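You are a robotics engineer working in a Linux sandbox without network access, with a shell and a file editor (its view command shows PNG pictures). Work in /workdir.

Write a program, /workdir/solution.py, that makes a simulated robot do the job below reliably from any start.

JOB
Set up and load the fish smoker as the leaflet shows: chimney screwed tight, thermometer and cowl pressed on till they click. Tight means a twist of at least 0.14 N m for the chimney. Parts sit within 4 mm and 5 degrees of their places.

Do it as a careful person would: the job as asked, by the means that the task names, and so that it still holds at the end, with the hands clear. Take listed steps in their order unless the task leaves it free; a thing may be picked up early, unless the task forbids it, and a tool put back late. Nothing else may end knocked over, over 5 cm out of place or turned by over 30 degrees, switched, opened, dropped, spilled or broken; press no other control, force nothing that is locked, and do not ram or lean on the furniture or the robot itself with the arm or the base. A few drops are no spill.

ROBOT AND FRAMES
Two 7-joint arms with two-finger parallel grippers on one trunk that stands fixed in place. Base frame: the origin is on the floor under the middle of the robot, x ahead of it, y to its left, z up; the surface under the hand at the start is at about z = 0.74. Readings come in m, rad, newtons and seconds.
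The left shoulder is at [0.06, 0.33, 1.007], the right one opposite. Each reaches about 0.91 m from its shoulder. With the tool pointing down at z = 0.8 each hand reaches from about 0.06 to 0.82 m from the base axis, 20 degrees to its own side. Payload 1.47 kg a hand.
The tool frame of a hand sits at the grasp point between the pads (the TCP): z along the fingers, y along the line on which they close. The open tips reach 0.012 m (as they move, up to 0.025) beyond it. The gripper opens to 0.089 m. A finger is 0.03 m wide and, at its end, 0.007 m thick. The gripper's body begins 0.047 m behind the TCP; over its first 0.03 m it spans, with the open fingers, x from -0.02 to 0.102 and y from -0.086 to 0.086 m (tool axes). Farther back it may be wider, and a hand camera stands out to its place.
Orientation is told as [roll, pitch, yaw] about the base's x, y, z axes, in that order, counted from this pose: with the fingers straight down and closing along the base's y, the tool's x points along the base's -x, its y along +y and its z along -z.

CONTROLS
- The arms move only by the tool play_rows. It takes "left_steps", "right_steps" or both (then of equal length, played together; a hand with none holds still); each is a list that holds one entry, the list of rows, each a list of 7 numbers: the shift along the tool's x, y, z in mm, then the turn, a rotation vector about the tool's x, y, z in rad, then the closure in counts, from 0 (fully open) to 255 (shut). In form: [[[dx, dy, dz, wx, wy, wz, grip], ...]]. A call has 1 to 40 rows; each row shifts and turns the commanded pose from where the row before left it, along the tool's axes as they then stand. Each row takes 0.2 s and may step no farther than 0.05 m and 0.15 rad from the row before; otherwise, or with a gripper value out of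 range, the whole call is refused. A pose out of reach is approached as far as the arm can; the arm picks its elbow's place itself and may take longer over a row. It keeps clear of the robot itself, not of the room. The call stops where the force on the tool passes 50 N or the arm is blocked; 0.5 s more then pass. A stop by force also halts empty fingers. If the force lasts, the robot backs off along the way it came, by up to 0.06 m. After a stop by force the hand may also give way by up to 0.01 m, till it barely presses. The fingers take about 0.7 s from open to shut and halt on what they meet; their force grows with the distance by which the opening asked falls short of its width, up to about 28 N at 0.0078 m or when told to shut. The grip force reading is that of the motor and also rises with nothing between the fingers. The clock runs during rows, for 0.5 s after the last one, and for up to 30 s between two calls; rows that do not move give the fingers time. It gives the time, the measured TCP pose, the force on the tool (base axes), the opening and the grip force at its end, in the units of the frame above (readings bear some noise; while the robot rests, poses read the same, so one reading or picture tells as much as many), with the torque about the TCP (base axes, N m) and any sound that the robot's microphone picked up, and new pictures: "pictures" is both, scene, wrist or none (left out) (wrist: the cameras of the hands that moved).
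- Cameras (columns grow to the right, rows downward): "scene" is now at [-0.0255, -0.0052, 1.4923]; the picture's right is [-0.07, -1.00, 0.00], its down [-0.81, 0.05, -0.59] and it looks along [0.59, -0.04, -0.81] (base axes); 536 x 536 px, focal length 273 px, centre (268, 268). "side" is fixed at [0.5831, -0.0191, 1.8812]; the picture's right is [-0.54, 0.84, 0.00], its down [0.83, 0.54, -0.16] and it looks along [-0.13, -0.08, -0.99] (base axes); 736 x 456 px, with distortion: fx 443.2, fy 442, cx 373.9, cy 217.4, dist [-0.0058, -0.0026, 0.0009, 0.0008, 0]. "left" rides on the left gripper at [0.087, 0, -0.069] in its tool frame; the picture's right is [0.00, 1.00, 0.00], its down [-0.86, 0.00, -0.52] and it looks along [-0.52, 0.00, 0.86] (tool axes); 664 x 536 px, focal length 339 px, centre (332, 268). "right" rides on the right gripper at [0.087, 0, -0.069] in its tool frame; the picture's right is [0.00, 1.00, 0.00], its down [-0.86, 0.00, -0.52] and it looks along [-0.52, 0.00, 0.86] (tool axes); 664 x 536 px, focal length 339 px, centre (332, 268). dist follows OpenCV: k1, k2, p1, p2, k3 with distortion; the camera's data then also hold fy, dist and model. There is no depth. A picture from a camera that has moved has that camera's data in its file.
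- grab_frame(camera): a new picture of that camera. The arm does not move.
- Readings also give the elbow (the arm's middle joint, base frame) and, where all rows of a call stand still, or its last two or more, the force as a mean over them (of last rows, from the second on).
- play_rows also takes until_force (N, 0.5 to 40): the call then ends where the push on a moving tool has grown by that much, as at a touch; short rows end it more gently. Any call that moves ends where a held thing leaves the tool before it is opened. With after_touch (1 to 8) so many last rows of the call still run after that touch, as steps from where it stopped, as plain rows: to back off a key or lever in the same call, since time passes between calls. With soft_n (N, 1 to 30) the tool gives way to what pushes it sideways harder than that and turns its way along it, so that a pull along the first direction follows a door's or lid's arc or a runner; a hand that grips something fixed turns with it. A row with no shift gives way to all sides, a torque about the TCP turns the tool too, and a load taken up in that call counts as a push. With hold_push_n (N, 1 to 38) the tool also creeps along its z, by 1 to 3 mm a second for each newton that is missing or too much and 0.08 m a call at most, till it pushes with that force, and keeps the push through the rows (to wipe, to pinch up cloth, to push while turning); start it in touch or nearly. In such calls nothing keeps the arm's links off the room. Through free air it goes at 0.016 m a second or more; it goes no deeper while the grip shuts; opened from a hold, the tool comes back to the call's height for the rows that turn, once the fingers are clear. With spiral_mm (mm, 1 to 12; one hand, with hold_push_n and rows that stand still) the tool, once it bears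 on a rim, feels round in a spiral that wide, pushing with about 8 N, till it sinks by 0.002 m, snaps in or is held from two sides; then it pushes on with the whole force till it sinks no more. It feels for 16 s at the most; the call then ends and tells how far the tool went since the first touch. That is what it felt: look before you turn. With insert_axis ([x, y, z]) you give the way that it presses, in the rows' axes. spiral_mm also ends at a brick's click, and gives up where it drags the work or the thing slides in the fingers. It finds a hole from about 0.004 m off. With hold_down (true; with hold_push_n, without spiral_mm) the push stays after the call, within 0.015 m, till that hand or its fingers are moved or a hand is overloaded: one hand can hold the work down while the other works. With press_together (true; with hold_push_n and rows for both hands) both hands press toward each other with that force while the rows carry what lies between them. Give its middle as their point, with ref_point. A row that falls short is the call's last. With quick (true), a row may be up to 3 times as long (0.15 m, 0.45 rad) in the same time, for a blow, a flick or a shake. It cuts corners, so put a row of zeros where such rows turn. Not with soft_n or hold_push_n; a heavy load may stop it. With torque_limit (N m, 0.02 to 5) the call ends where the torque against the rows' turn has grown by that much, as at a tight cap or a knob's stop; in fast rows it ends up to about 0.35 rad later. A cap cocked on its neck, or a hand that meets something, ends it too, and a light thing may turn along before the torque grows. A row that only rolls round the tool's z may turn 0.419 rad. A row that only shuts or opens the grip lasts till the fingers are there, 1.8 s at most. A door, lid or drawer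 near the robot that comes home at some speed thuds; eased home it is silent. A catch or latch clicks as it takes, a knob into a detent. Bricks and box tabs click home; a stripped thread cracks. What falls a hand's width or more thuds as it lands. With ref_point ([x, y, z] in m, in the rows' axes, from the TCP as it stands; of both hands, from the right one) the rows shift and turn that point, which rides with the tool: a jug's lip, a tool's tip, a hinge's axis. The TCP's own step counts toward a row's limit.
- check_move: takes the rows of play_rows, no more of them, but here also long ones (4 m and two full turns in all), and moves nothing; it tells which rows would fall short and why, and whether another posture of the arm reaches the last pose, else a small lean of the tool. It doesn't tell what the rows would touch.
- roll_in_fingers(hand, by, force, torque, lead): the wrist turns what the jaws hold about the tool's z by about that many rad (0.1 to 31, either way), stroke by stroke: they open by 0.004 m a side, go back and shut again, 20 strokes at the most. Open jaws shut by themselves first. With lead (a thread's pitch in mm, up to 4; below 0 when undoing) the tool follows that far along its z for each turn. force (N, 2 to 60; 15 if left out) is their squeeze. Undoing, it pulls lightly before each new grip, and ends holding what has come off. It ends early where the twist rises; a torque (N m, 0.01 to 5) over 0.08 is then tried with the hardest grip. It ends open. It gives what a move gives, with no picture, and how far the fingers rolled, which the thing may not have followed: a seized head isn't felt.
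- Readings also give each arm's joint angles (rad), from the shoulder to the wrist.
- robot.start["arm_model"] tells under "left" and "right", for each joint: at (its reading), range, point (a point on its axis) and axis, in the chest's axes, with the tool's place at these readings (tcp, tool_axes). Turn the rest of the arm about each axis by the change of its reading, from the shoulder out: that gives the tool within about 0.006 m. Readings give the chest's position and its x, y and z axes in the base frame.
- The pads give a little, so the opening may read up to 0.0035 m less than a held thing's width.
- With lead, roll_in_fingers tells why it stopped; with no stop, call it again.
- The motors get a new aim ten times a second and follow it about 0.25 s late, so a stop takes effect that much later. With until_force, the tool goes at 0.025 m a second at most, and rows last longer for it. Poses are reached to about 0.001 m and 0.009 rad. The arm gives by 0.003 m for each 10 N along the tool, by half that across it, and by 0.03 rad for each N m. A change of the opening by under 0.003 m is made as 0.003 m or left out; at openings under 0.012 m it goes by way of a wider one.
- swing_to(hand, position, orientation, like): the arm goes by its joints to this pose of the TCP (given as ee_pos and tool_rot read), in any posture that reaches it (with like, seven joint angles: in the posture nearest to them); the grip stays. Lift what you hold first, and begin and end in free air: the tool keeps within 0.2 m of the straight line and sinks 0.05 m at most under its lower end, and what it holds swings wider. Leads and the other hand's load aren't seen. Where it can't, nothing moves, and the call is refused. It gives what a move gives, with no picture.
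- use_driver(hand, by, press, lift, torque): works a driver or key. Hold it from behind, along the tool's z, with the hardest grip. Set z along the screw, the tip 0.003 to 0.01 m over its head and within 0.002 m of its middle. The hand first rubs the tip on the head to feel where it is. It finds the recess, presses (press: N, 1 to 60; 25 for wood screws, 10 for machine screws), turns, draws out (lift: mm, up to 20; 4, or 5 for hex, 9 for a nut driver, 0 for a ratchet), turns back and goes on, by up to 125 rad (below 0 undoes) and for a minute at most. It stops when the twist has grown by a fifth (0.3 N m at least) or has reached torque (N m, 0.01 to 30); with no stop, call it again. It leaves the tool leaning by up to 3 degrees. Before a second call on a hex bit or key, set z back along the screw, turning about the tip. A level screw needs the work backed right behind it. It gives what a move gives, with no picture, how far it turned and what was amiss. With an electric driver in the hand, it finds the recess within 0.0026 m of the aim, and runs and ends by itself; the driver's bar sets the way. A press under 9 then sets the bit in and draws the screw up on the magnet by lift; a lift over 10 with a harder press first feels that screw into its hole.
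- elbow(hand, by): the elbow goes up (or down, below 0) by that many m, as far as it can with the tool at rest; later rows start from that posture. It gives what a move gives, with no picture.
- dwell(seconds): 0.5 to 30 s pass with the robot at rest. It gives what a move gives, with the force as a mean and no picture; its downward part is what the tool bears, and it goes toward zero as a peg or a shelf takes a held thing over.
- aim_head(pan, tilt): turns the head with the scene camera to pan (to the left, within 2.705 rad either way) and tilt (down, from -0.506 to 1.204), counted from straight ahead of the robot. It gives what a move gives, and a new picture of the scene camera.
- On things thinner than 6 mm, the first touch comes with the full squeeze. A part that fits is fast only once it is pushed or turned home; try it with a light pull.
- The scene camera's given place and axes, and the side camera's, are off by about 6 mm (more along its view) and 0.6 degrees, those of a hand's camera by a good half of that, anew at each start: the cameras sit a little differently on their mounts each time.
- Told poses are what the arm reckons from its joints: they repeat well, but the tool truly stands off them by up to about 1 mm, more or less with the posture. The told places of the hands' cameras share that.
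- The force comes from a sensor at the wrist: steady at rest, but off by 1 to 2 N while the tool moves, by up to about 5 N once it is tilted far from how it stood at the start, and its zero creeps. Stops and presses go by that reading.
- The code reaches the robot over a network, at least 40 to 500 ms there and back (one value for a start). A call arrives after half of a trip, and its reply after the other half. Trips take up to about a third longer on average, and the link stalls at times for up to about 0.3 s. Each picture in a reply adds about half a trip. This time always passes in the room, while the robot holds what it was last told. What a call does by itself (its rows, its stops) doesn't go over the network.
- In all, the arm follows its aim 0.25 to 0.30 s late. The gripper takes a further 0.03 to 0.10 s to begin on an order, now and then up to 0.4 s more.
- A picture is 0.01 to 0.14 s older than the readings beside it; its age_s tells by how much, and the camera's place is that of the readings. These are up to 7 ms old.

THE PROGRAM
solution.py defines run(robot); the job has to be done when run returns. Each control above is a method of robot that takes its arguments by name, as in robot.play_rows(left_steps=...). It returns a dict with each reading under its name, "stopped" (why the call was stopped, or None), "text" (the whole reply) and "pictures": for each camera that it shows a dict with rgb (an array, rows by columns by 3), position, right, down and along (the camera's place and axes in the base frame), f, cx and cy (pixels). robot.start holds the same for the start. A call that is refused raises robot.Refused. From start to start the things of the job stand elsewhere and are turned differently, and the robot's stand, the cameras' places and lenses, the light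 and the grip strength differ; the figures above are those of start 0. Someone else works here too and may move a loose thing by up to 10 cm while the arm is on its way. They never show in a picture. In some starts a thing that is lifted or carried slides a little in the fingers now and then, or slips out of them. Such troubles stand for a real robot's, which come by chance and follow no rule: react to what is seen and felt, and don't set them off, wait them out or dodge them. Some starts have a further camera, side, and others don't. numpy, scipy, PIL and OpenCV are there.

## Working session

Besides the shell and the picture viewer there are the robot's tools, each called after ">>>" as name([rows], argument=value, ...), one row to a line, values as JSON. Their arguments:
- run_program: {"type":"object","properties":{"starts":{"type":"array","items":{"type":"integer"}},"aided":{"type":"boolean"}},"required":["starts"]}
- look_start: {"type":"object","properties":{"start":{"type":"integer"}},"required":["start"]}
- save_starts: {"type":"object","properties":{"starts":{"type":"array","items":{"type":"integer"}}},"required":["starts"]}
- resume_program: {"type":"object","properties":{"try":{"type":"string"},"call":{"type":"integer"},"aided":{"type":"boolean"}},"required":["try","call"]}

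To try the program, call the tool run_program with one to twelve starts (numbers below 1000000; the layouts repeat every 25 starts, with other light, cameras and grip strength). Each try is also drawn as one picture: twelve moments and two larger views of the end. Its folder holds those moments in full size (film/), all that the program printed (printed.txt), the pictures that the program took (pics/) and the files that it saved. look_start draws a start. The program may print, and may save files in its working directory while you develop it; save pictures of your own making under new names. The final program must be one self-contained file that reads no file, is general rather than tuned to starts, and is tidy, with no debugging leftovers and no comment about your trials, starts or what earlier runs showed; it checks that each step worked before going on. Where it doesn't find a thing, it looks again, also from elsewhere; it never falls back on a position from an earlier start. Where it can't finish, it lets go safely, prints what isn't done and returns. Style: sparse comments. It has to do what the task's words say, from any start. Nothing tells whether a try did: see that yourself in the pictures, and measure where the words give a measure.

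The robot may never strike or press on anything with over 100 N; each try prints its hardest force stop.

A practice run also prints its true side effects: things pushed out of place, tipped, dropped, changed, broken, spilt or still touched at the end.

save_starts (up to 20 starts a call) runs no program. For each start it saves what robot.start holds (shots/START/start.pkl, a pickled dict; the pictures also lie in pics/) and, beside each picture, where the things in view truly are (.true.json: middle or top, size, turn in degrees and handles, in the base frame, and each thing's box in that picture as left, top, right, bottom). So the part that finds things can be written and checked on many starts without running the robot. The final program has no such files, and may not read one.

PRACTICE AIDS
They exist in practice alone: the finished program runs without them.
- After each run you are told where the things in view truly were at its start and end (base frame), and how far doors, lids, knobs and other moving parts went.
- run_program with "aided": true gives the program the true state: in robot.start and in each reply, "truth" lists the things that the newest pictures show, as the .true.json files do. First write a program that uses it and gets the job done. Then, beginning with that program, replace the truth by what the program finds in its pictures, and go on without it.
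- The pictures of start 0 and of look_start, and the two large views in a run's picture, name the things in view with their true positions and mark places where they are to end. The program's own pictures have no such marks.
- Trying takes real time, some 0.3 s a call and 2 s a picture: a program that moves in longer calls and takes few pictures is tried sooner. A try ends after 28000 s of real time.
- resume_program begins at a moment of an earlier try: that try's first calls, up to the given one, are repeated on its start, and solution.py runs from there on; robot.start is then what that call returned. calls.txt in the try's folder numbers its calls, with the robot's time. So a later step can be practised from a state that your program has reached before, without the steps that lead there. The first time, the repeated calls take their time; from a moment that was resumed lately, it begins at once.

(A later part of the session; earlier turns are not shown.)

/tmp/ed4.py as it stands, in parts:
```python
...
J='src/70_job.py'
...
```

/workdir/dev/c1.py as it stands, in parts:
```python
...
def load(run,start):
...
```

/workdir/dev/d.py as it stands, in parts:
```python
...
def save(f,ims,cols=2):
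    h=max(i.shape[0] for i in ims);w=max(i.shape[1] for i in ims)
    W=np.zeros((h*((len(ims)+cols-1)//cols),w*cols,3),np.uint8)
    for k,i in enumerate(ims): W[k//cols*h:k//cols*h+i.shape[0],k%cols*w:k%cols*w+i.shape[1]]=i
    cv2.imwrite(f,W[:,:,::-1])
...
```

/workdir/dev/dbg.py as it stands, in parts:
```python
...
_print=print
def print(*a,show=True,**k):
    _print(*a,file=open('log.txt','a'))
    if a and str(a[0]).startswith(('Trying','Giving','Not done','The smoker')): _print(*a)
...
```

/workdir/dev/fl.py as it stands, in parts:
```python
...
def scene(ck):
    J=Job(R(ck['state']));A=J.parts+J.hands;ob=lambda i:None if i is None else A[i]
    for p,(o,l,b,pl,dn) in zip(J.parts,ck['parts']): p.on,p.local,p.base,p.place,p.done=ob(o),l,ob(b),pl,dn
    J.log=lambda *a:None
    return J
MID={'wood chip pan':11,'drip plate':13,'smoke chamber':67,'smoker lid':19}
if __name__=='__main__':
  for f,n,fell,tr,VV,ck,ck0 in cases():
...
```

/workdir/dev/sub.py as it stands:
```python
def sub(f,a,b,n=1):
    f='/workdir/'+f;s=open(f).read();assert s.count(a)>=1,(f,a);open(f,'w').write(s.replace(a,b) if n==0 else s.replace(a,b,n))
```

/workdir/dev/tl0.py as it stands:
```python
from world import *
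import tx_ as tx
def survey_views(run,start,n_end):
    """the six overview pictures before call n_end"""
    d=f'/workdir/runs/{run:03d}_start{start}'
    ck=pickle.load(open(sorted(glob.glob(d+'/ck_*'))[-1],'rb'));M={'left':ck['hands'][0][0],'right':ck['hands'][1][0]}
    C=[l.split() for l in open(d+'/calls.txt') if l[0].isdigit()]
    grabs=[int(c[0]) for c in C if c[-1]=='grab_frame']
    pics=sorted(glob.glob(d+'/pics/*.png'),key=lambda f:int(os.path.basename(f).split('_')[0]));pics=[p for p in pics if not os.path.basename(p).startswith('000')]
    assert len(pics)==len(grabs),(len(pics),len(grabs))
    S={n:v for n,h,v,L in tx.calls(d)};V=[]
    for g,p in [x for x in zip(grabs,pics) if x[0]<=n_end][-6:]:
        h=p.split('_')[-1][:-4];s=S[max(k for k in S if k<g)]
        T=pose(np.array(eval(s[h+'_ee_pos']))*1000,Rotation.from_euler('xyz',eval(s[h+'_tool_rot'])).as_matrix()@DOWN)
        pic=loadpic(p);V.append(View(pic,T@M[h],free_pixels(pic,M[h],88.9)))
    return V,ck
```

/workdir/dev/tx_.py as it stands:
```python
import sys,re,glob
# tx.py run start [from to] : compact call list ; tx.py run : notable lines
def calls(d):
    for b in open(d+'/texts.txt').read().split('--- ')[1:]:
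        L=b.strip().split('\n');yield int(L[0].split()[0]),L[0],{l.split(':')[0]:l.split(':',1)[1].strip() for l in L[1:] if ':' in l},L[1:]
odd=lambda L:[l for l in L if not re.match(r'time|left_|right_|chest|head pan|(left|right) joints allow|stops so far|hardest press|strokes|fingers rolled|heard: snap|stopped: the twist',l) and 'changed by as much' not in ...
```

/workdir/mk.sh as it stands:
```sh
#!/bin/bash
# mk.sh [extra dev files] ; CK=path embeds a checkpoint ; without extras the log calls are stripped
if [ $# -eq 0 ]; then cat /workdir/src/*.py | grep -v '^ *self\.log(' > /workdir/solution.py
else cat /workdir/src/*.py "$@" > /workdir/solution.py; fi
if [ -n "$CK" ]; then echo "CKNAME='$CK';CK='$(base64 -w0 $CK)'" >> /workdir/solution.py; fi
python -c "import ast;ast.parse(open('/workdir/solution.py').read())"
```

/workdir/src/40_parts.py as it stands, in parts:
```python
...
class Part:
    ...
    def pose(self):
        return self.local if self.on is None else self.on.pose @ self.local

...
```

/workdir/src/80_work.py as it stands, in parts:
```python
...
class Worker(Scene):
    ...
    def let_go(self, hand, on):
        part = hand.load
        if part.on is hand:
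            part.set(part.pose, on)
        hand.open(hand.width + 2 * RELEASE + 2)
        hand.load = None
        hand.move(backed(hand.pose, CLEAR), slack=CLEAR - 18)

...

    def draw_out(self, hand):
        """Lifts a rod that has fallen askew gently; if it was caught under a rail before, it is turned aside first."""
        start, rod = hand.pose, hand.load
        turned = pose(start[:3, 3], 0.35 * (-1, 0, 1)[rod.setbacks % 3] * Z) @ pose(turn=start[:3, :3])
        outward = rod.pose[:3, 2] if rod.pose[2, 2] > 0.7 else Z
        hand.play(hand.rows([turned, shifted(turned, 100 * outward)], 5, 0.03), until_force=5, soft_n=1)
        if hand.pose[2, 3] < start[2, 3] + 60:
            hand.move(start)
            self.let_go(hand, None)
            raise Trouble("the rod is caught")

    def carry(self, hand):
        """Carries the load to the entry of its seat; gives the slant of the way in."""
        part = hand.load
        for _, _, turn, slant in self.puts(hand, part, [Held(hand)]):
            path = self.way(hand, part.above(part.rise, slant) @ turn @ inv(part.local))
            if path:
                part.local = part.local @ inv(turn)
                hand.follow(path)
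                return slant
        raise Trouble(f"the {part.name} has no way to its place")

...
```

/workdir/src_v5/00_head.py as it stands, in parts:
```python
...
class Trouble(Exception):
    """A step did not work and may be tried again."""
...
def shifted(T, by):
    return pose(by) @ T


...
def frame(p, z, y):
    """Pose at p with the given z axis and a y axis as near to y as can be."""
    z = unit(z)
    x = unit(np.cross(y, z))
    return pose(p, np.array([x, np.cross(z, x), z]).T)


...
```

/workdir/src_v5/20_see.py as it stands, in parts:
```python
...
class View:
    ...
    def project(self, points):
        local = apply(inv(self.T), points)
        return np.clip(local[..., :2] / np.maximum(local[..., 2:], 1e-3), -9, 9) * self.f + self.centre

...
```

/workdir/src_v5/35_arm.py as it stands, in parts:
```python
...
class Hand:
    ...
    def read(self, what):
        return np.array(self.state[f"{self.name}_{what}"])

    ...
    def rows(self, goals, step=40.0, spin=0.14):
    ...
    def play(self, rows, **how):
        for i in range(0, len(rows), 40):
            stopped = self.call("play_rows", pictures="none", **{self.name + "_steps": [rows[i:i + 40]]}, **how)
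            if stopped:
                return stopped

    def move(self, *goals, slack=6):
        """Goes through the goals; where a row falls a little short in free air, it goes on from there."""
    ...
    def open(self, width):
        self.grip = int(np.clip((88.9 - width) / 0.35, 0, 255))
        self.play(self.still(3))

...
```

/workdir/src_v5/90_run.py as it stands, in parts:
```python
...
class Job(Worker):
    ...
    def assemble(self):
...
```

```bash
cd /workdir; for s in 213 216 217 218 219 220 221; do echo == $s; grep -E "DROP|RESULT|truth (sprat|salmon)|FOUND (sprat|salmon)" runs/043_start$s/log.txt | awk '!s[$0]++' | grep -v "truth.*tilt 0" | cut -c1-140 | head -24; done
```

```text
== 213
DROP smoke chamber row 5 from [ 629.7 -360.4  882.7] hand now [ 589.7 -200.1  979.5] set()
RESULT ok smoke chamber 1
DROP sprat rod row 5 from [681.5 228.4 870. ] hand now [ 664.4  133.8 1054.7] {'thud'}
FOUND sprat rod (array([687.9, 219.3, 847.1]), [0.0, -0.01, 1.0])
RESULT ok sprat rod 1
DROP sprat rod row 8 from [680.3 351.6 871.1] hand now [ 649.9  147.  1042.4] set()
FOUND sprat rod (array([663.4, 219. , 835.7]), [0.34, 0.06, 0.94])
   truth sprat rod [0.655, 0.217, 0.811] yaw -90.0 tilt 20
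FOUND sprat rod (array([665.1, 219.7, 836. ]), [0.32, 0.02, 0.95])
   truth sprat rod [0.656, 0.218, 0.811] yaw -90.0 tilt 20
FOUND sprat rod (array([665.2, 219.6, 835.6]), [0.33, 0.02, 0.95])
FOUND sprat rod (array([665.2, 218.4, 835.3]), [0.34, 0.0, 0.94])
   truth sprat rod [0.656, 0.218, 0.811] yaw -91.0 tilt 20
FOUND sprat rod (array([666. , 218.6, 835.2]), [0.36, -0.01, 0.93])
   truth sprat rod [0.657, 0.219, 0.811] yaw -91.0 tilt 20
RESULT FAIL sprat rod the rod is caught
DROP salmon rod row 8 from [683.2 147.  871.2] hand now [ 626.7  -55.2 1045.5] {'thud'}
FOUND salmon rod None
   truth salmon rod [0.613, 0.039, 0.821] yaw -91.0 tilt 109
RESULT FAIL salmon rod the salmon rod is nowhere to be seen
== 216
DROP smoke chamber row 4 from [ 616.2 -484.6  882.3] hand now [ 588.1 -323.5  961.5] set()
RESULT ok smoke chamber 1
DROP sprat rod row 8 from [672.2 153.1 869.4] hand now [ 643.6  -44.9 1042.1] {'thud'}
FOUND sprat rod None
   truth sprat rod [0.982, 0.066, 0.796] yaw -83.0 tilt 71
FOUND sprat rod (array([673.9, -12.2, 823.7]), [-0.23, 0.06, 0.97])
RESULT FAIL sprat rod the sprat rod is nowhere to be seen
DROP sprat rod row 6 from [677.  192.9 868.9] hand now [ 650.7   23.5 1037.3] set()
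FOUND sprat rod (array([680.6, 199.1, 841.3]), [0.08, 0.0, 1.0])
   truth sprat rod [0.679, 0.199, 0.816] yaw -99.0 tilt 5
RESULT ok sprat rod 1
DROP salmon rod row 7 from [667.2 -11.3 872.5] hand now [ 642.3 -174.5 1044. ] set()
FOUND salmon rod None
   truth salmon rod [0.647, -0.221, 0.763] yaw -125.0 tilt 90
RESULT FAIL salmon rod the salmon rod is nowhere to be seen
== 217
DROP smoke chamber row 8 from [ 638.1 -453.7  882.5] hand now [ 582.3 -152.1  967.7] set()
RESULT ok smoke chamber 1
DROP sprat rod row 6 from [685.6 174.3 868.2] hand now [ 673.9   70.4 1040.9] set()
FOUND sprat rod None
   truth sprat rod [0.689, 0.083, 0.861] yaw -89.0 tilt 80
RESULT FAIL sprat rod the sprat rod is nowhere to be seen
DROP sprat rod row 5 from [686.6 133.7 868.8] hand now [ 674.2   33.9 1040.5] {'thud'}
FOUND sprat rod (array([693.6, 134.8, 842. ]), [0.08, -0.09, 0.99])
   truth sprat rod [0.681, 0.115, 0.806] yaw -86.0 tilt 17
   truth sprat rod [0.692, 0.136, 0.816] yaw -90.0 tilt 6
RESULT ok sprat rod 1
DROP salmon rod row 5 from [693.2  51.2 870. ] hand now [ 671.2  -74.2 1043.7] {'thud'}
FOUND salmon rod (array([688.9, 117.3, 830.6]), [0.3, -0.02, 0.95])
FOUND salmon rod (array([689.5, 117.3, 830.6]), [0.3, -0.02, 0.95])
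FOUND salmon rod (array([689.7, 117.2, 831. ]), [0.29, -0.02, 0.96])
FOUND salmon rod (array([692.1, 116.7, 831.2]), [0.29, -0.01, 0.96])
FOUND salmon rod (array([691.7, 117.1, 830.6]), [0.3, -0.02, 0.95])
RESULT ok salmon rod 5
== 218
DROP smoke chamber row 4 from [ 660.  -512.2  883.2] hand now [ 638.3 -345.9  959.7] set()
RESULT ok smoke chamber 1
DROP sprat rod row 4 from [710.6 178.  868.2] hand now [ 698.6   51.6 1012.3] set()
FOUND sprat rod None
   truth sprat rod [0.714, 0.157, 0.843] yaw -88.0 tilt 61
   truth sprat rod [0.721, 0.132, 0.811] yaw -88.0 tilt 11
RESULT FAIL sprat rod the sprat rod is nowhere to be seen
DROP sprat rod row 6 from [709.3  98.1 873.1] hand now [ 697.6  -33.1 1053.1] {'thud'}
FOUND sprat rod (array([730.7, -20.8, 750.2]), [0.04, 1.0, 0.03])
   truth sprat rod [0.725, -0.031, 0.788] yaw 98.0 tilt 139
   truth sprat rod [0.715, 0.158, 0.843] yaw -88.0 tilt 63
   truth sprat rod [0.722, 0.133, 0.811] yaw -88.0 tilt 11
FOUND sprat rod (array([731.6, -17.5, 757.4]), [-0.02, 1.0, 0.06])
RESULT FAIL sprat rod no grip takes the sprat rod to its place
DROP salmon rod row 4 from [720.5  17.  870.6] hand now [ 701.6 -105.8 1042.7] set()
FOUND salmon rod None
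   truth salmon rod [0.722, 0.005, 0.783] yaw -87.0 tilt 47
RESULT FAIL salmon rod the salmon rod is nowhere to be seen
== 219
DROP smoke chamber row 5 from [ 640.3 -463.6  882.7] hand now [ 637.4 -300.5  979.1] set()
RESULT ok smoke chamber 1
DROP sprat rod row 7 from [676.1 134.9 867.8] hand now [ 661.4  -13.6 1041.8] set()
FOUND sprat rod (array([718.4,  37.5, 749.2]), [0.79, 0.61, -0.07])
   truth sprat rod [0.697, 0.022, 0.761] yaw 83.0 tilt 98
FOUND sprat rod (array([717.6,  38.2, 753. ]), [0.8, 0.58, -0.14])
FOUND sprat rod (array([718.3,  37.4, 751. ]), [0.79, 0.61, -0.08])
FOUND sprat rod (array([718.3,  37.5, 750.8]), [0.79, 0.61, -0.07])
FOUND sprat rod (array([718.4,  37.6, 750.8]), [0.79, 0.61, -0.08])
RESULT FAIL sprat rod no grip takes the sprat rod to its place
FOUND sprat rod (array([689.1, 229.2, 837.6]), [-0.0, -0.02, 1.0])
DROP sprat rod row 8 from [682.  228.  870.6] hand now [ 661.9   28.7 1042.5] {'thud'}
FOUND sprat rod None
   truth sprat rod [0.446, 0.213, 0.763] yaw -177.0 tilt 89
   truth sprat rod [0.713, 0.032, 0.762] yaw 84.0 tilt 99
RESULT FAIL sprat rod the sprat rod is nowhere to be seen
FOUND salmon rod (array([699.9,  67.8, 829. ]), [-0.16, -0.01, 0.99])
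   truth salmon rod [0.697, 0.108, 0.814] yaw -87.0 tilt 1
   truth salmon rod [0.704, 0.069, 0.806] yaw -115.0 tilt 9
FOUND salmon rod (array([699.3,  67.9, 828.8]), [-0.16, 0.0, 0.99])
FOUND salmon rod (array([689.8,  71.2, 825.1]), [-0.25, -0.01, 0.97])
   truth salmon rod [0.696, 0.072, 0.803] yaw -109.0 tilt 14
FOUND salmon rod (array([666.1,  45.8, 797.4]), [-0.73, -0.65, 0.21])
   truth salmon rod [0.682, 0.058, 0.782] yaw -132.0 tilt 58
== 220
DROP smoke chamber row 6 from [ 611.8 -421.6  882.7] hand now [ 569.8 -189.   964.7] set()
RESULT ok smoke chamber 2
DROP sprat rod row 4 from [679.6 175.5 869. ] hand now [ 664.   110.8 1041.3] {'thud'}
FOUND sprat rod (array([686.3, 176.8, 835.9]), [0.0, 0.0, 1.0])
RESULT ok sprat rod 1
DROP sprat rod row 4 from [678.7 216.9 868.6] hand now [ 666.2  151.1 1041.2] set()
FOUND sprat rod (array([688. , 217.1, 836.5]), [0.0, 0.03, 1.0])
DROP salmon rod row 4 from [680.   96.  869.4] hand now [ 662.6   37.  1041.5] set()
FOUND salmon rod (array([687.5,  94.5, 835.9]), [0.0, -0.02, 1.0])
RESULT ok salmon rod 1
== 221
DROP smoke chamber row 5 from [ 532.4 -434.   882.5] hand now [ 545.6 -347.8  994.9] {'thud'}
RESULT ok smoke chamber 1
DROP sprat rod row 4 from [599.3 200.2 868.6] hand now [ 589.8  138.6 1040. ] {'thud'}
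FOUND sprat rod (array([608.3, 199.6, 836.5]), [0.0, 0.01, 1.0])
RESULT ok sprat rod 1
DROP sprat rod row 7 from [599.5 158.9 869.7] hand now [ 590.7   29.1 1041.3] {'thud'}
FOUND sprat rod None
   truth sprat rod [0.181, 0.096, 0.055] yaw -164.0 tilt 94
   truth sprat rod [0.176, 0.099, 0.055] yaw -158.0 tilt 94
RESULT FAIL sprat rod the sprat rod is nowhere to be seen
DROP salmon rod row 4 from [598.2  76.9 870.8] hand now [ 601.5   17.4 1029.8] {'thud'}
FOUND salmon rod (array([604.9,  77.7, 841.6]), [-0.08, -0.04, 1.0])
   truth salmon rod [0.607, 0.079, 0.819] yaw -92.0 tilt 6
RESULT ok salmon rod 1
```

```bash
cd /workdir; for s in 213 217 218 219; do echo == $s; grep -nE "DROP|study|RESULT|grip (sprat|salmon)" runs/043_start$s/log.txt | cut -c1-130 | sed -n 3,46p; done | head -120
```

```text
== 213
36:214/115 grip sprat left 6.0 27.1 short 0.3 lean 25 [ 0.3 -0.1  0.6] [-0.1  0.4  0.3  1.9 -0.5  0.4  0.6]
37:DROP sprat rod row 5 from [681.5 228.4 870. ] hand now [ 664.4  133.8 1054.7] {'thud'}
46:305/160 12 study sprat (array([687.9, 219.3, 847.1]), [0.0, -0.01, 1.0]) 0.51
51:332/174 grip sprat left 6.0 27.5 short 0.3 lean 26 [0.4 0.5 0.5] [-0.   0.4  0.2  1.9 -0.5  0.4  0.6]
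60:RESULT ok sprat rod 1
63:376/200 grip sprat left 6.0 27.4 short -0.4 lean 16 [0.4 0.2 0.5] [-0.3  0.4  0.3  1.9 -0.2  0.6  0.1]
64:DROP sprat rod row 8 from [680.3 351.6 871.1] hand now [ 649.9  147.  1042.4] set()
73:461/243 23 study sprat (array([621.9, -42.6, 890.2]), [0.97, 0.16, 0.16]) 0.37
74:500/258 24 study sprat (array([488.5, 108.9, 748.3]), [0.03, -1.0, -0.04]) 0.09
75:532/271 25 study sprat (array([663.4, 219. , 835.7]), [0.34, 0.06, 0.94]) 0.59
80:560/285 grip sprat left 6.0 27.6 short -0.9 lean 5 [ 0.2 -0.4  0.2] [0.1 0.6 0.  1.4 0.1 1.1 0.1]
89:648/331 28 study sprat (array([665.1, 219.7, 836. ]), [0.32, 0.02, 0.95]) 0.58
94:675/345 grip sprat left 6.0 27.6 short 0.1 lean 5 [ 0.3 -0.1  0. ] [ 0.3  0.7 -0.2  1.4  0.2  1.2  0.1]
103:763/390 31 study sprat (array([665.2, 219.6, 835.6]), [0.33, 0.02, 0.95]) 0.59
108:790/404 grip sprat left 6.0 27.7 short -0.6 lean 5 [ 0.  -0.4  0.2] [-0.1  0.7  0.3  1.4 -0.2  1.2  0.3]
117:879/447 34 study sprat (array([665.2, 218.4, 835.3]), [0.34, 0.0, 0.94]) 0.58
122:907/461 grip sprat left 6.0 27.6 short -0.3 lean 4 [ 0.2 -0.5  0. ] [ 0.3  0.7 -0.2  1.4  0.1  1.2  0.1]
131:994/505 37 study sprat (array([666. , 218.6, 835.2]), [0.36, -0.01, 0.93]) 0.55
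136:1022/519 grip sprat left 6.0 28.2 short 0.0 lean 5 [ 0.5 -0.3  0.2] [ 0.3  0.7 -0.2  1.3  0.1  1.2  0.1]
137:RESULT FAIL sprat rod the rod is caught
140:1046/535 grip salmon left 6.0 27.9 short 0.7 lean 15 [-0.1  0.1  0.7] [ 0.4  0.5 -0.2  1.7  0.   0.7  0.3]
141:DROP salmon rod row 8 from [683.2 147.  871.2] hand now [ 626.7  -55.2 1045.5] {'thud'}
150:1129/578 42 study salmon (array([611.7, -81.5, 908.2]), [-0.07, -1.0, -0.05]) 0.37
151:1164/592 43 study salmon (array([457.5, 273.6, 763.8]), [-0.09, -0.93, -0.36]) 0.13
152:1200/607 44 study salmon (array([691.5, 230. , 807.9]), [-0.91, 0.36, 0.2]) 0.2
153:1231/620 45 study salmon (array([529.7, 386.5, 750.1]), [0.97, -0.17, 0.19]) 0.02
154:1260/632 46 study salmon (array([621.6,  24.7, 887.7]), [-0.98, -0.15, 0.11]) 0.26
155:1291/645 47 study salmon (array([642. ,  10. , 901.1]), [-0.22, 0.84, 0.49]) 0.21
156:1325/661 48 study salmon (array([605.1, -42.7, 878.3]), [0.99, -0.0, -0.16]) 0.42
157:1357/674 49 study salmon (array([649.4, -71.6, 899.7]), [-0.84, 0.15, 0.52]) 0.33
158:1432/712 50 study salmon (array([487.8, -29.9, 767.8]), [-0.98, -0.12, 0.14]) 0.37
159:1460/723 51 study salmon (array([494.2, -56.5, 784.6]), [-0.99, 0.11, 0.09]) 0.31
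160:1494/737 52 study salmon (array([458.7, 274. , 754.6]), [-0.16, -0.98, 0.1]) 0.07
161:1533/753 53 study salmon (array([689.4, 232. , 814.2]), [0.65, -0.68, -0.34]) 0.19
162:1564/766 54 study salmon (array([621.3,  24.9, 885.4]), [-0.98, -0.15, 0.1]) 0.22
163:1596/779 55 study salmon (array([605.8,  15. , 881.8]), [-0.05, -0.99, -0.14]) 0.24
164:1630/795 56 study salmon (array([607.2, -35.7, 890.7]), [0.98, -0.0, -0.17]) 0.41
165:1664/808 57 study salmon (array([608.7, -74.5, 888.2]), [0.09, 0.94, -0.32]) 0.36
166:1740/846 58 study salmon (array([658.2, 257.7, 909.4]), [0.87, -0.11, -0.48]) 0.23
167:1772/859 59 study salmon (array([661.2, 271.4, 887.3]), [0.99, -0.06, 0.11]) 0.16
168:1806/872 60 study salmon (array([456.6, 275.8, 752.3]), [-0.18, -0.95, -0.24]) 0.1
169:1839/885 61 study salmon (array([606.3,  44.5, 779.9]), [-0.05, 1.0, 0.06]) 0.23
170:1872/898 62 study salmon (array([621.2,  23.5, 887.7]), [-0.99, -0.13, 0.11]) 0.22
171:1903/911 63 study salmon (array([635.1,  22. , 886.3]), [-0.94, -0.29, 0.2]) 0.21
== 217
36:204/111 grip sprat right 5.9 27.9 short -0.0 lean 35 [ 0.1  0.2 -0.5] [ 0.6  1.1  0.4  0.9 -1.   0.9  1.2]
37:DROP sprat rod row 6 from [685.6 174.3 868.2] hand now [ 673.9   70.4 1040.9] set()
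46:294/158 12 study sprat (array([699.9, 188.2, 860.8]), [-1.0, 0.01, -0.01]) 0.12
47:330/173 13 study sprat (array([ 506.8, -119.5,  797.2]), [-0.39, -0.92, 0.06]) 0.26
48:365/188 14 study sprat (array([721.9, 185.1, 770.2]), [-0.07, -0.92, -0.37]) -0.22
49:403/204 15 study sprat (array([ 599.1, -281.7,  771.9]), [-0.3, 0.95, -0.11]) 0.2
50:429/215 16 study sprat (array([ 523.4, -129.4,  804.1]), [-0.98, 0.17, 0.01]) 0.17
51:465/229 17 study sprat (array([712.2, 229.1, 841.7]), [0.42, -0.88, -0.24]) 0.2
52:503/244 18 study sprat (array([661.4, -37.4, 906. ]), [-0.03, -1.0, -0.03]) 0.37
53:536/257 19 study sprat (array([640. , -97.2, 885.2]), [1.0, -0.01, -0.05]) 0.36
54:608/295 20 study sprat (array([ 492.1, -143.1,  795.5]), [0.91, 0.3, -0.27]) 0.23
55:637/307 21 study sprat (array([722.6, 310.3, 762.2]), [0.02, -0.99, -0.12]) -0.02
56:674/322 22 study sprat (array([ 588. , -283.6,  773.3]), [-0.09, 0.99, -0.09]) 0.22
57:701/333 23 study sprat (array([603.7, -31.4, 814.7]), [-0.92, 0.05, 0.4]) 0.29
58:728/344 24 study sprat (array([646.3, -40.8, 917.4]), [-0.02, -1.0, -0.01]) 0.37
59:759/357 25 study sprat (array([ 662.7, -102.8,  884.9]), [-0.98, 0.19, -0.05]) 0.33
60:791/370 26 study sprat (array([ 652.4, -143. ,  882.2]), [-0.83, -0.15, 0.53]) 0.31
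61:822/383 27 study sprat (array([ 675.3, -168.6,  911.7]), [-0.96, 0.1, -0.26]) 0.33
62:897/421 28 study sprat (array([668.8, 246.6, 879.7]), [0.93, -0.12, -0.34]) 0.22
63:933/435 29 study sprat (array([ 475. , -125.3,  773. ]), [0.96, -0.05, -0.28]) 0.23
64:965/448 30 study sprat (array([ 394.1, -160.3,  791.4]), [1.0, 0.01, -0.01]) 0.14
65:993/460 31 study sprat (array([396.8,  25.7, 808.4]), [0.01, -0.99, -0.17]) 0.08
66:1031/475 32 study sprat (array([712.1,  94.4, 827.8]), [-0.13, 0.97, 0.2]) 0.21
67:1069/490 33 study sprat (array([653.7, -49.7, 881.4]), [-0.0, -0.98, 0.22]) 0.35
68:1100/503 34 study sprat (array([639.9, -97.5, 884.4]), [1.0, -0.02, -0.04]) 0.35
69:1132/516 35 study sprat (array([ 650.4, -147. ,  891.7]), [-0.85, -0.19, 0.5]) 0.34
83:1214/553 36 study sprat (array([667.9, 243.2, 879.9]), [0.97, 0.03, -0.23]) 0.23
84:1249/567 37 study sprat (array([ 529.8, -135.3,  783.7]), [-1.0, 0.09, -0.01]) 0.21
85:1280/580 38 study sprat (array([ 394.3, -155.4,  787.7]), [1.0, -0.0, 0.0]) 0.14
86:1314/594 39 study sprat (array([705.8, 286.1, 811.2]), [0.08, -1.0, -0.0]) 0.23
87:1342/606 40 study sprat (array([711.5,  94.3, 828.1]), [-0.11, 0.97, 0.2]) 0.19
88:1379/621 41 study sprat (array([664.2, -39.2, 914.7]), [-0.03, -0.99, -0.12]) 0.35
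89:1411/635 42 study sprat (array([640.5, -97.2, 888.2]), [1.0, -0.02, -0.04]) 0.35
90:1444/648 43 study sprat (array([ 679.3, -152.7,  903.5]), [-0.95, 0.14, -0.27]) 0.34
91:1515/685 44 study sprat (array([ 526.2, -140.3,  771.2]), [-0.93, 0.03, -0.37]) 0.34
92:1549/698 45 study sprat (array([ 586.6, -282.9,  773.2]), [-0.08, 0.99, -0.08]) 0.28
93:1584/712 46 study sprat (array([674.9, 208.9, 814.9]), [0.96, 0.21, 0.21]) 0.14
94:1618/726 47 study sprat (array([394.9, 252.9, 809.5]), [0.0, 0.96, 0.29]) 0.27
95:1652/740 48 study sprat (array([ 485.7, -132.2,  799.8]), [0.96, 0.13, -0.24]) 0.21
96:1680/751 49 study sprat (array([661.6, -48.5, 883.8]), [0.09, -0.96, 0.28]) 0.35
97:1712/764 50 study sprat (array([643.9, -97.4, 877.3]), [0.92, -0.02, 0.39]) 0.34
98:1744/777 51 study sprat (array([ 643.7, -142. ,  885.9]), [0.04, 0.96, -0.29]) 0.36
99:1817/814 52 study sprat (array([ 593.1, -281.2,  774.7]), [-0.24, 0.97, -0.08]) 0.21
100:1843/825 53 study sprat (array([ 520.8, -143.8,  791.6]), [-0.9, -0.15, -0.41]) 0.25
== 218
36:224/114 grip sprat left 6.1 27.2 short -0.3 lean 35 [-0.3 -0.3 -0.3] [-0.   0.5  0.3  1.8 -0.9  0.3  1. ]
37:DROP sprat rod row 4 from [710.6 178.  868.2] hand now [ 698.6   51.6 1012.3] set()
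46:312/159 12 study sprat (array([750.7, 166. , 863.9]), [-0.86, -0.28, -0.43]) 0.11
47:350/174 13 study sprat (array([ 458.5, -150.2,  749.5]), [0.72, -0.65, -0.25]) 0.31
48:380/186 14 study sprat (array([734.4,  14.9, 827.3]), [-0.71, 0.05, 0.71]) 0.32
49:408/197 15 study sprat (array([713.9, 132.9, 862.1]), [-0.05, -0.79, 0.61]) 0.37
50:432/207 16 study sprat (array([783.9,  71.2, 753.4]), [-0.96, -0.28, -0.06]) 0.0
51:462/220 17 study sprat (array([ 451.6, -168.9,  761.1]), [0.63, -0.71, -0.32]) 0.2
52:494/232 18 study sprat (array([702.1, -69.2, 917. ]), [-0.04, -1.0, 0.02]) 0.39
53:527/245 19 study sprat (array([ 664.4, -128.6,  891.6]), [0.97, -0.23, 0.01]) 0.37
54:601/283 20 study sprat (array([ 462.9, -146. ,  752. ]), [0.71, -0.64, -0.29]) 0.26
55:624/293 21 study sprat (array([ 470.2, -180.3,  763. ]), [-0.77, 0.6, -0.22]) 0.28
56:645/301 22 study sprat (array([865.1, -46.3, 800.5]), [-0.97, -0.22, 0.03]) 0.18
57:674/313 23 study sprat (array([ 630.5, -257.8,  811. ]), [-0.99, -0.09, -0.09]) 0.36
58:705/326 24 study sprat (array([ 662.4, -284.5,  824.4]), [-0.07, -1.0, 0.0]) 0.36
59:734/338 25 study sprat (array([678. , -76.2, 877.7]), [0.01, -0.99, 0.15]) 0.42
60:767/351 26 study sprat (array([ 667.2, -139.9,  913.1]), [1.0, -0.05, -0.07]) 0.35
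61:798/364 27 study sprat (array([ 705.3, -156.2,  884.4]), [-0.26, -0.95, -0.16]) 0.35
62:868/399 28 study sprat (array([ 458.5, -155.2,  767. ]), [0.8, -0.5, -0.32]) 0.29
63:900/412 29 study sprat (array([719.4, 139.6, 821.2]), [0.18, -0.18, 0.97]) 0.29
64:918/420 30 study sprat (array([734.9,  15.9, 840. ]), [-0.99, 0.0, -0.13]) 0.23
65:957/435 31 study sprat (array([ 629.1, -289.7,  785. ]), [-0.09, -0.99, 0.07]) 0.29
66:989/448 32 study sprat (array([753.6,  74. , 780.9]), [0.11, -0.98, -0.19]) 0.02
67:1024/463 33 study sprat (array([681. , -75.1, 879.8]), [-0.06, -0.98, 0.18]) 0.38
68:1057/476 34 study sprat (array([ 687.4, -130.1,  874.9]), [0.89, -0.04, 0.46]) 0.38
69:1088/489 35 study sprat (array([ 703.4, -169.1,  888.6]), [-0.95, -0.0, -0.3]) 0.38
83:1167/525 36 study sprat (array([ 477.5, -170.7,  768. ]), [-0.75, 0.65, -0.1]) 0.28
84:1200/538 37 study sprat (array([750.9,  70.8, 771.5]), [0.07, -1.0, -0.01]) 0.11
85:1218/546 38 study sprat (array([726.1,  16.9, 817.6]), [-0.04, -0.08, 1.0]) 0.46
```

```bash
cd /workdir; python - <<'E'
import cv2,numpy as np
L=['runs/043_start213/f025_study_sprat.jpg','runs/043_start217/f032_study_sprat.jpg','runs/043_start218/f015_study_sprat.jpg']
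I=[cv2.imread(f) for f in L];print([i.shape for i in I])
cv2.imwrite('/tmp/m.jpg',cv2.resize(np.vstack([i[:440] for i in I]),None,fx=0.8,fy=0.8,interpolation=cv2.INTER_AREA))
E
```

```text
[(536, 1992, 3), (536, 1992, 3), (536, 1992, 3)]
```

View /tmp/m.jpg

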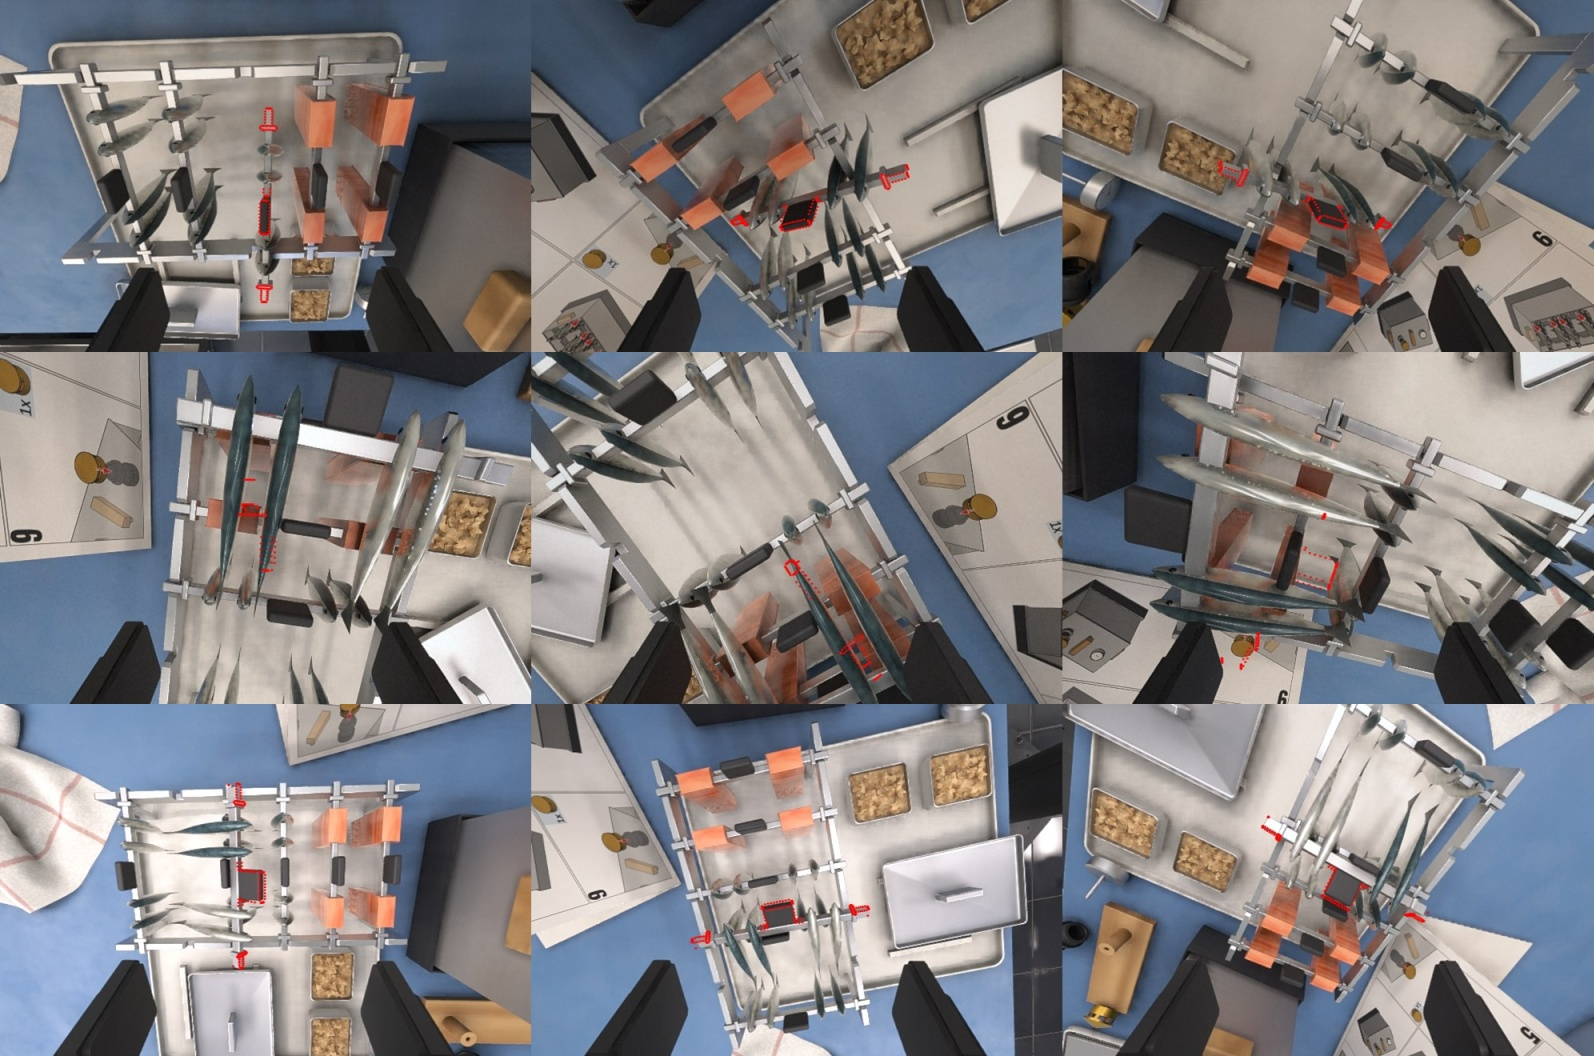

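```bash
cd /workdir; python dev/tx.py 43 213 284 290 | cut -c1-330; python dev/tx.py 43 213 345 348 | cut -c1-330; python dev/tx.py 43 213 404 406 | cut -c1-330
```

```text
284 play_ l [0.6704,0.2208,0.8688] [0.068,-0.067,3.129] [0.1,-0.1,-0.1] 0.0163 
285 play_ l [0.6703,0.2206,0.8694] [0.068,-0.065,3.129] [0.2,-0.4,0.2] 0.006 
286 play_ l [0.6714,0.2215,0.8704] [0.068,-0.063,3.129] [2.1,0.0,-1.4] 0.006 T
288 play_ l [0.6692,0.2199,0.8703] [0.066,-0.065,3.129] [0.2,-0.1,0.1] 0.014 
289 play_ l [0.6724,0.2229,0.9122] [0.066,-0.065,3.129] [0.0,-0.2,0.1] 0.014 
290 play_ l [0.5615,0.2387,1.0181] [0.066,-0.065,3.129] [0.2,0.0,0.1] 0.014 
345 play_ l [0.6711,0.2203,0.8698] [0.054,-0.07,3.136] [0.3,-0.1,0.0] 0.006 
346 play_ l [0.6698,0.221,0.8701] [0.047,-0.073,-2.921] [0.5,-0.5,0.3] 0.006 T
347 play_ l [0.6714,0.2208,0.8698] [0.057,-0.068,3.14] [2.4,-0.8,0.2] 0.006 
348 play_ l [0.6711,0.221,0.8694] [0.057,-0.068,3.14] [0.0,-0.1,0.1] 0.014 
404 play_ l [0.6727,0.2204,0.8691] [0.028,-0.078,3.133] [0.0,-0.4,0.2] 0.006 
405 play_ l [0.673,0.2167,0.871] [0.021,-0.058,2.812] [2.3,0.9,0.2] 0.006 T
406 play_ l [0.6725,0.2193,0.8702] [0.03,-0.08,3.131] [2.3,1.1,2.8] 0.006 
```

```bash
cd /workdir; ls runs/043_start213/ck*; cat > dev/only.py <<'E'
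def _x(J):
    h=J.hands[0];h.grip=255;rod=frame((663.4,219,835.7),(0.34,0.06,0.94),(0.94,0,-0.34));L=inv(h.pose)@rod
    def rep(t): _print(t,(h.pose@L)[:3,3],(h.pose@L)[:3,2].round(2).tolist(),h.read('force'),h.read('wrist_torque').round(2).tolist(),h.opening,(J.state['stopped'] or '')[:30])
    rep('start')
    for i in range(8):
        R=h.pose@L;ax=np.cross(R[:3,2],Z);up=pose(R[:3,3],ax)@pose(turn=R[:3,:3])@inv(L)
        h.play(h.rows([shifted(up,10*Z)],5,0.03),until_force=5,soft_n=1);rep('upright')
        R=h.pose@L
        h.play(h.rows([shifted(h.pose,100*R[:3,2])],5,0.03),until_force=5,soft_n=1);rep('lift')
        if h.pose[2,3]>930: break
    raise Trouble('end')
Job.assemble=_x
Job.run=lambda J:_a2(J)
def _a2(J):
    try: J.assemble()
    except Trouble: pass
E
CK=$(ls runs/043_start213/ck_1[6-9]* | tail -1) ./mk.sh dev/dbg.py dev/only.py
```

```text
runs/043_start213/ck_030_survey.pkl
runs/043_start213/ck_074_survey.pkl
runs/043_start213/ck_100_smoke_chamber.pkl
runs/043_start213/ck_1345_survey.pkl
runs/043_start213/ck_160_survey.pkl
runs/043_start213/ck_187_sprat_rod.pkl
runs/043_start213/ck_271_survey.pkl
runs/043_start213/ck_331_survey.pkl
runs/043_start213/ck_390_survey.pkl
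runs/043_start213/ck_447_survey.pkl
runs/043_start213/ck_505_survey.pkl
runs/043_start213/ck_940_survey.pkl
```

>>> resume_program(try="043_start213", call=285)

```text
start 213: the program ran to its end; ended at 568 s after 2 calls; force stops 0; side effects: fs rod0 is still touched; picture: runs/044_start213/film.png
truly, at the start (base frame, m): fire box middle [0.623, -0.04, 0.767], turned -90.0 degrees; drip plate middle [0.466, 0.329, 0.766], turned 86.0 degrees; smoke chamber middle [0.7, -0.349, 0.811], turned -81.0 degrees; wood chip pan middle [0.483, 0.165, 0.755], turned -89.0 degrees; wood chip pan middle [0.565, 0.167, 0.755], turned -89.0 degrees; sprat rod middle [0.686, 0.352, 0.81], turned -89.0 degrees; salmon rod middle [0.69, 0.188, 0.814], turned -89.0 degrees; sprat rod middle [0.687, 0.311, 0.81], turned -89.0 degrees; sprat rod middle [0.688, 0.27, 0.81], turned -89.0 degrees; salmon rod middle [0.691, 0.147, 0.814], turned -89.0 degrees; sprat rod middle [0.689, 0.229, 0.81], turned -89.0 degrees; smoker lid middle [0.53, -0.378, 0.764], turned -81.0 degrees; thermometer middle [0.476, 0.087, 0.759], turned -94.0 degrees; chimney middle [0.482, -0.048, 0.769], turned 6.0 degrees; chimney cowl middle [0.471, -0.124, 0.766], turned 7.0 degrees; rod stand middle [0.603, 0.248, 0.792], turned -89.0 degrees
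truly, at the end (base frame, m): fire box middle [0.623, -0.04, 0.767], turned -90.0 degrees; drip plate middle [0.466, 0.329, 0.766], turned 86.0 degrees; smoke chamber middle [0.623, -0.04, 0.852], turned -90.0 degrees; wood chip pan middle [0.483, 0.165, 0.755], turned -89.0 degrees; wood chip pan middle [0.565, 0.167, 0.755], turned -89.0 degrees; sprat rod middle [0.668, 0.219, 0.921], turned -91.0 degrees; salmon rod middle [0.69, 0.188, 0.814], turned -89.0 degrees; sprat rod middle [0.687, 0.311, 0.81], turned -89.0 degrees; sprat rod middle [0.688, 0.27, 0.81], turned -89.0 degrees; salmon rod middle [0.691, 0.147, 0.814], turned -89.0 degrees; sprat rod middle [0.624, -0.121, 0.86], turned -90.0 degrees; smoker lid middle [0.53, -0.377, 0.764], turned -81.0 degrees; thermometer middle [0.476, 0.087, 0.759], turned -94.0 degrees; chimney middle [0.482, -0.048, 0.769], turned 6.0 degrees; chimney cowl middle [0.471, -0.124, 0.766], turned 7.0 degrees; rod stand middle [0.604, 0.248, 0.792], turned -89.0 degrees
start [663.4 219.  835.7] [0.34, 0.06, 0.94] [ 0.2 -0.4  0.2] [0.0, 0.04, 0.0] 6.0 
upright [663.5 219.2 846.5] [0.02, 0.0, 1.0] [-1.1 -0.2  0.2] [-0.01, 0.14, -0.01] 6.0 
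lift [667.6 219.6 947.6] [-0.01, 0.0, 1.0] [ 0.4  0.4 -0.5] [-0.04, 0.09, -0.03] 6.0
```

```bash
cd /workdir; python - <<'E'
exec(open('/workdir/dev/sub.py').read())
s=open('src/80_work.py').read()
i=s.index('    def draw_out');j=s.index('    def carry')
s=s[:i]+'''    def draw_out(self, hand):
        """Eases out a rod that has fallen askew: set upright, as it lies, or turned aside from under a rail."""
        start, (axis, centre) = hand.pose, hand.load.pose[:3, 2:].T
        hanging = axis[2] > 0.7
        for turn in (np.cross(axis, Z) * hanging, 0 * Z, 0.35 * Z, -0.35 * Z):
            change = pose(centre + 30 * norm(turn[:2]) * Z, turn) @ pose(-centre)
            out = shifted(change @ start, 100 * (change[:3, :3] @ axis if hanging else Z))
            hand.play(hand.rows([change @ start, out], 5, 0.03), until_force=5, soft_n=1)
            if hand.pose[2, 3] > start[2, 3] + 60:
                return
            hand.move(start)
        self.let_go(hand, None)
        raise Trouble("the rod is caught")

'''+s[j:]
open('src/80_work.py','w').write(s)
E
for s in 213 216 217 218 219; do echo == $s; grep -E -A2 "DROP s[pa]" runs/043_start$s/log.txt | grep -E "DROP|locate" | cut -c1-100; ls runs/043_start$s/ck* | xargs -n1 basename | tr '\n' ' '; echo; done; ls runs/03[01]*/log.txt
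```

```text
== 213
DROP sprat rod row 5 from [681.5 228.4 870. ] hand now [ 664.4  133.8 1054.7] {'thud'}
264/146 locate chamber (array([624.4, -40.5, 783.8]), -90) 0.55
DROP sprat rod row 8 from [680.3 351.6 871.1] hand now [ 649.9  147.  1042.4] set()
426/231 locate chamber (array([624. , -40.5, 784.4]), -90) 0.54
DROP salmon rod row 8 from [683.2 147.  871.2] hand now [ 626.7  -55.2 1045.5] {'thud'}
1095/566 locate chamber (array([622.7, -40.3, 784.1]), -90) 0.5
ck_030_survey.pkl ck_074_survey.pkl ck_100_smoke_chamber.pkl ck_1345_survey.pkl ck_160_survey.pkl ck_187_sprat_rod.pkl ck_271_survey.pkl ck_331_survey.pkl ck_390_survey.pkl ck_447_survey.pkl ck_505_survey.pkl ck_940_survey.pkl 
== 216
DROP sprat rod row 8 from [672.2 153.1 869.4] hand now [ 643.6  -44.9 1042.1] {'thud'}
257/144 locate chamber (array([ 638.6, -192.5,  786. ]), -89) 0.46
DROP sprat rod row 6 from [677.  192.9 868.9] hand now [ 650.7   23.5 1037.3] set()
2570/1174 locate chamber (array([ 638.9, -192.7,  785.9]), -89) 0.48
DROP salmon rod row 7 from [667.2 -11.3 872.5] hand now [ 642.3 -174.5 1044. ] set()
2769/1274 locate chamber (array([ 637.7, -192.5,  785.4]), -89) 0.52
ck_030_survey.pkl ck_074_survey.pkl ck_100_smoke_chamber.pkl ck_1128_survey.pkl ck_1201_survey.pkl ck_1227_sprat_rod.pkl ck_1624_survey.pkl ck_2009_survey.pkl ck_522_survey.pkl ck_722_survey.pkl 
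== 217
DROP sprat rod row 6 from [685.6 174.3 868.2] hand now [ 673.9   70.4 1040.9] set()
252/142 locate chamber (array([ 654.6, -154.1,  783.9]), -91) 0.52
DROP sprat rod row 5 from [686.6 133.7 868.8] hand now [ 674.2   33.9 1040.5] {'thud'}
2104/947 locate chamber (array([ 654.5, -153.5,  784.1]), -91) 0.57
DROP salmon rod row 5 from [693.2  51.2 870. ] hand now [ 671.2  -74.2 1043.7] {'thud'}
2266/1036 locate chamber (array([ 654.8, -153.7,  784.1]), -91) 0.57
ck_029_survey.pkl ck_073_survey.pkl ck_098_smoke_chamber.pkl ck_1065_survey.pkl ck_1120_survey.pkl ck_1175_survey.pkl ck_1229_survey.pkl ck_1280_survey.pkl ck_1309_salmon_rod.pkl ck_516_survey.pkl ck_902_survey.pkl ck_961_survey.pkl ck_992_sprat_rod.pkl 
== 218
DROP sprat rod row 4 from [710.6 178.  868.2] hand now [ 698.6   51.6 1012.3] set()
273/145 locate chamber (array([ 689.6, -182.1,  784. ]), -93) 0.53
DROP sprat rod row 6 from [709.3  98.1 873.1] hand now [ 697.6  -33.1 1053.1] {'thud'}
2037/906 locate chamber (array([ 689.5, -184. ,  783.5]), -93) 0.52
DROP salmon rod row 4 from [720.5  17.  870.6] hand now [ 701.6 -105.8 1042.7] set()
3461/1548 locate chamber (array([ 690.1, -184. ,  783.5]), -93) 0.52
ck_029_survey.pkl ck_073_survey.pkl ck_099_smoke_chamber.pkl ck_1307_survey.pkl ck_1500_survey.pkl ck_1873_survey.pkl ck_2228_survey.pkl ck_489_survey.pkl ck_861_survey.pkl ck_955_survey.pkl 
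== 219
DROP sprat rod row 7 from [676.1 134.9 867.8] hand now [ 661.4  -13.6 1041.8] set()
296/146 locate chamber (array([ 661.2, -138.7,  784. ]), -156) 0.44
DROP sprat rod row 8 from [682.  228.  870.6] hand now [ 661.9   28.7 1042.5] {'thud'}
1793/758 locate chamber (array([ 662.2, -138.5,  783.5]), -156) 0.43
ck_029_survey.pkl ck_073_survey.pkl ck_099_smoke_chamber.pkl ck_1105_survey.pkl ck_1473_survey.pkl ck_1525_survey.pkl ck_1588_survey.pkl ck_1651_survey.pkl ck_1748_survey.pkl ck_1786_survey.pkl ck_400_survey.pkl ck_546_survey.pkl ck_605_survey.pkl ck_639_survey.pkl ck_672_survey.pkl ck_714_survey.pkl 
runs/030_start200/log.txt
runs/030_start203/log.txt
runs/030_start206/log.txt
runs/030_start210/log.txt
runs/031_start113/log.txt
```

```bash
cd /workdir/dev; cat > rc.py <<'E'
from tl0 import *
from fl import scene
# run,start,call at end of overview, checkpoint before, truth centre
RC=[(43,213,231,187,(655,217,811)),(43,213,566,505,(613,39,821)),(43,216,144,100,(982,66,796)),(43,216,1274,1227,(647,-221,763)),(43,217,142,98,(689,83,861)),(43,217,1036,992,(695,-8,789)),
    (43,218,145,99,(714,157,843)),(43,218,906,861,(725,-31,788)),(43,218,1548,1500,(722,5,783)),(43,219,146,99,(697,22,761)),(43,219,758,714,(446,213,763))]
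def get(c):
    run,s,n,k,tr=c;V,_=survey_views(run,s,n);V0,_=survey_views(run,s,30)
    ck=pickle.load(open(glob.glob(f'/workdir/runs/{run:03d}_start{s}/ck_{k:03d}_*')[0],'rb'));return V,V0,scene(ck),np.array(tr,float)
if __name__=='__main__':
    ims=[]
    for c in RC:
        V,V0,J,tr=get(c)
        for k in (1,4):
            u=V[k].project(tr[None])[0].astype(int);u=np.clip(u,80,(580,450));im=V[k].rgb[u[1]-80:u[1]+80,u[0]-80:u[0]+80]
            im=cv2.resize((255*(im/255.)**.8).astype(np.uint8),None,fx=1.5,fy=1.5,interpolation=cv2.INTER_CUBIC);cv2.putText(im,f'{c[1]}/{c[2]}',(3,13),0,0.45,(255,255,0));ims.append(im)
    save('/tmp/m.jpg',ims,6)
E
python rc.py
```

```text
(no output)
```

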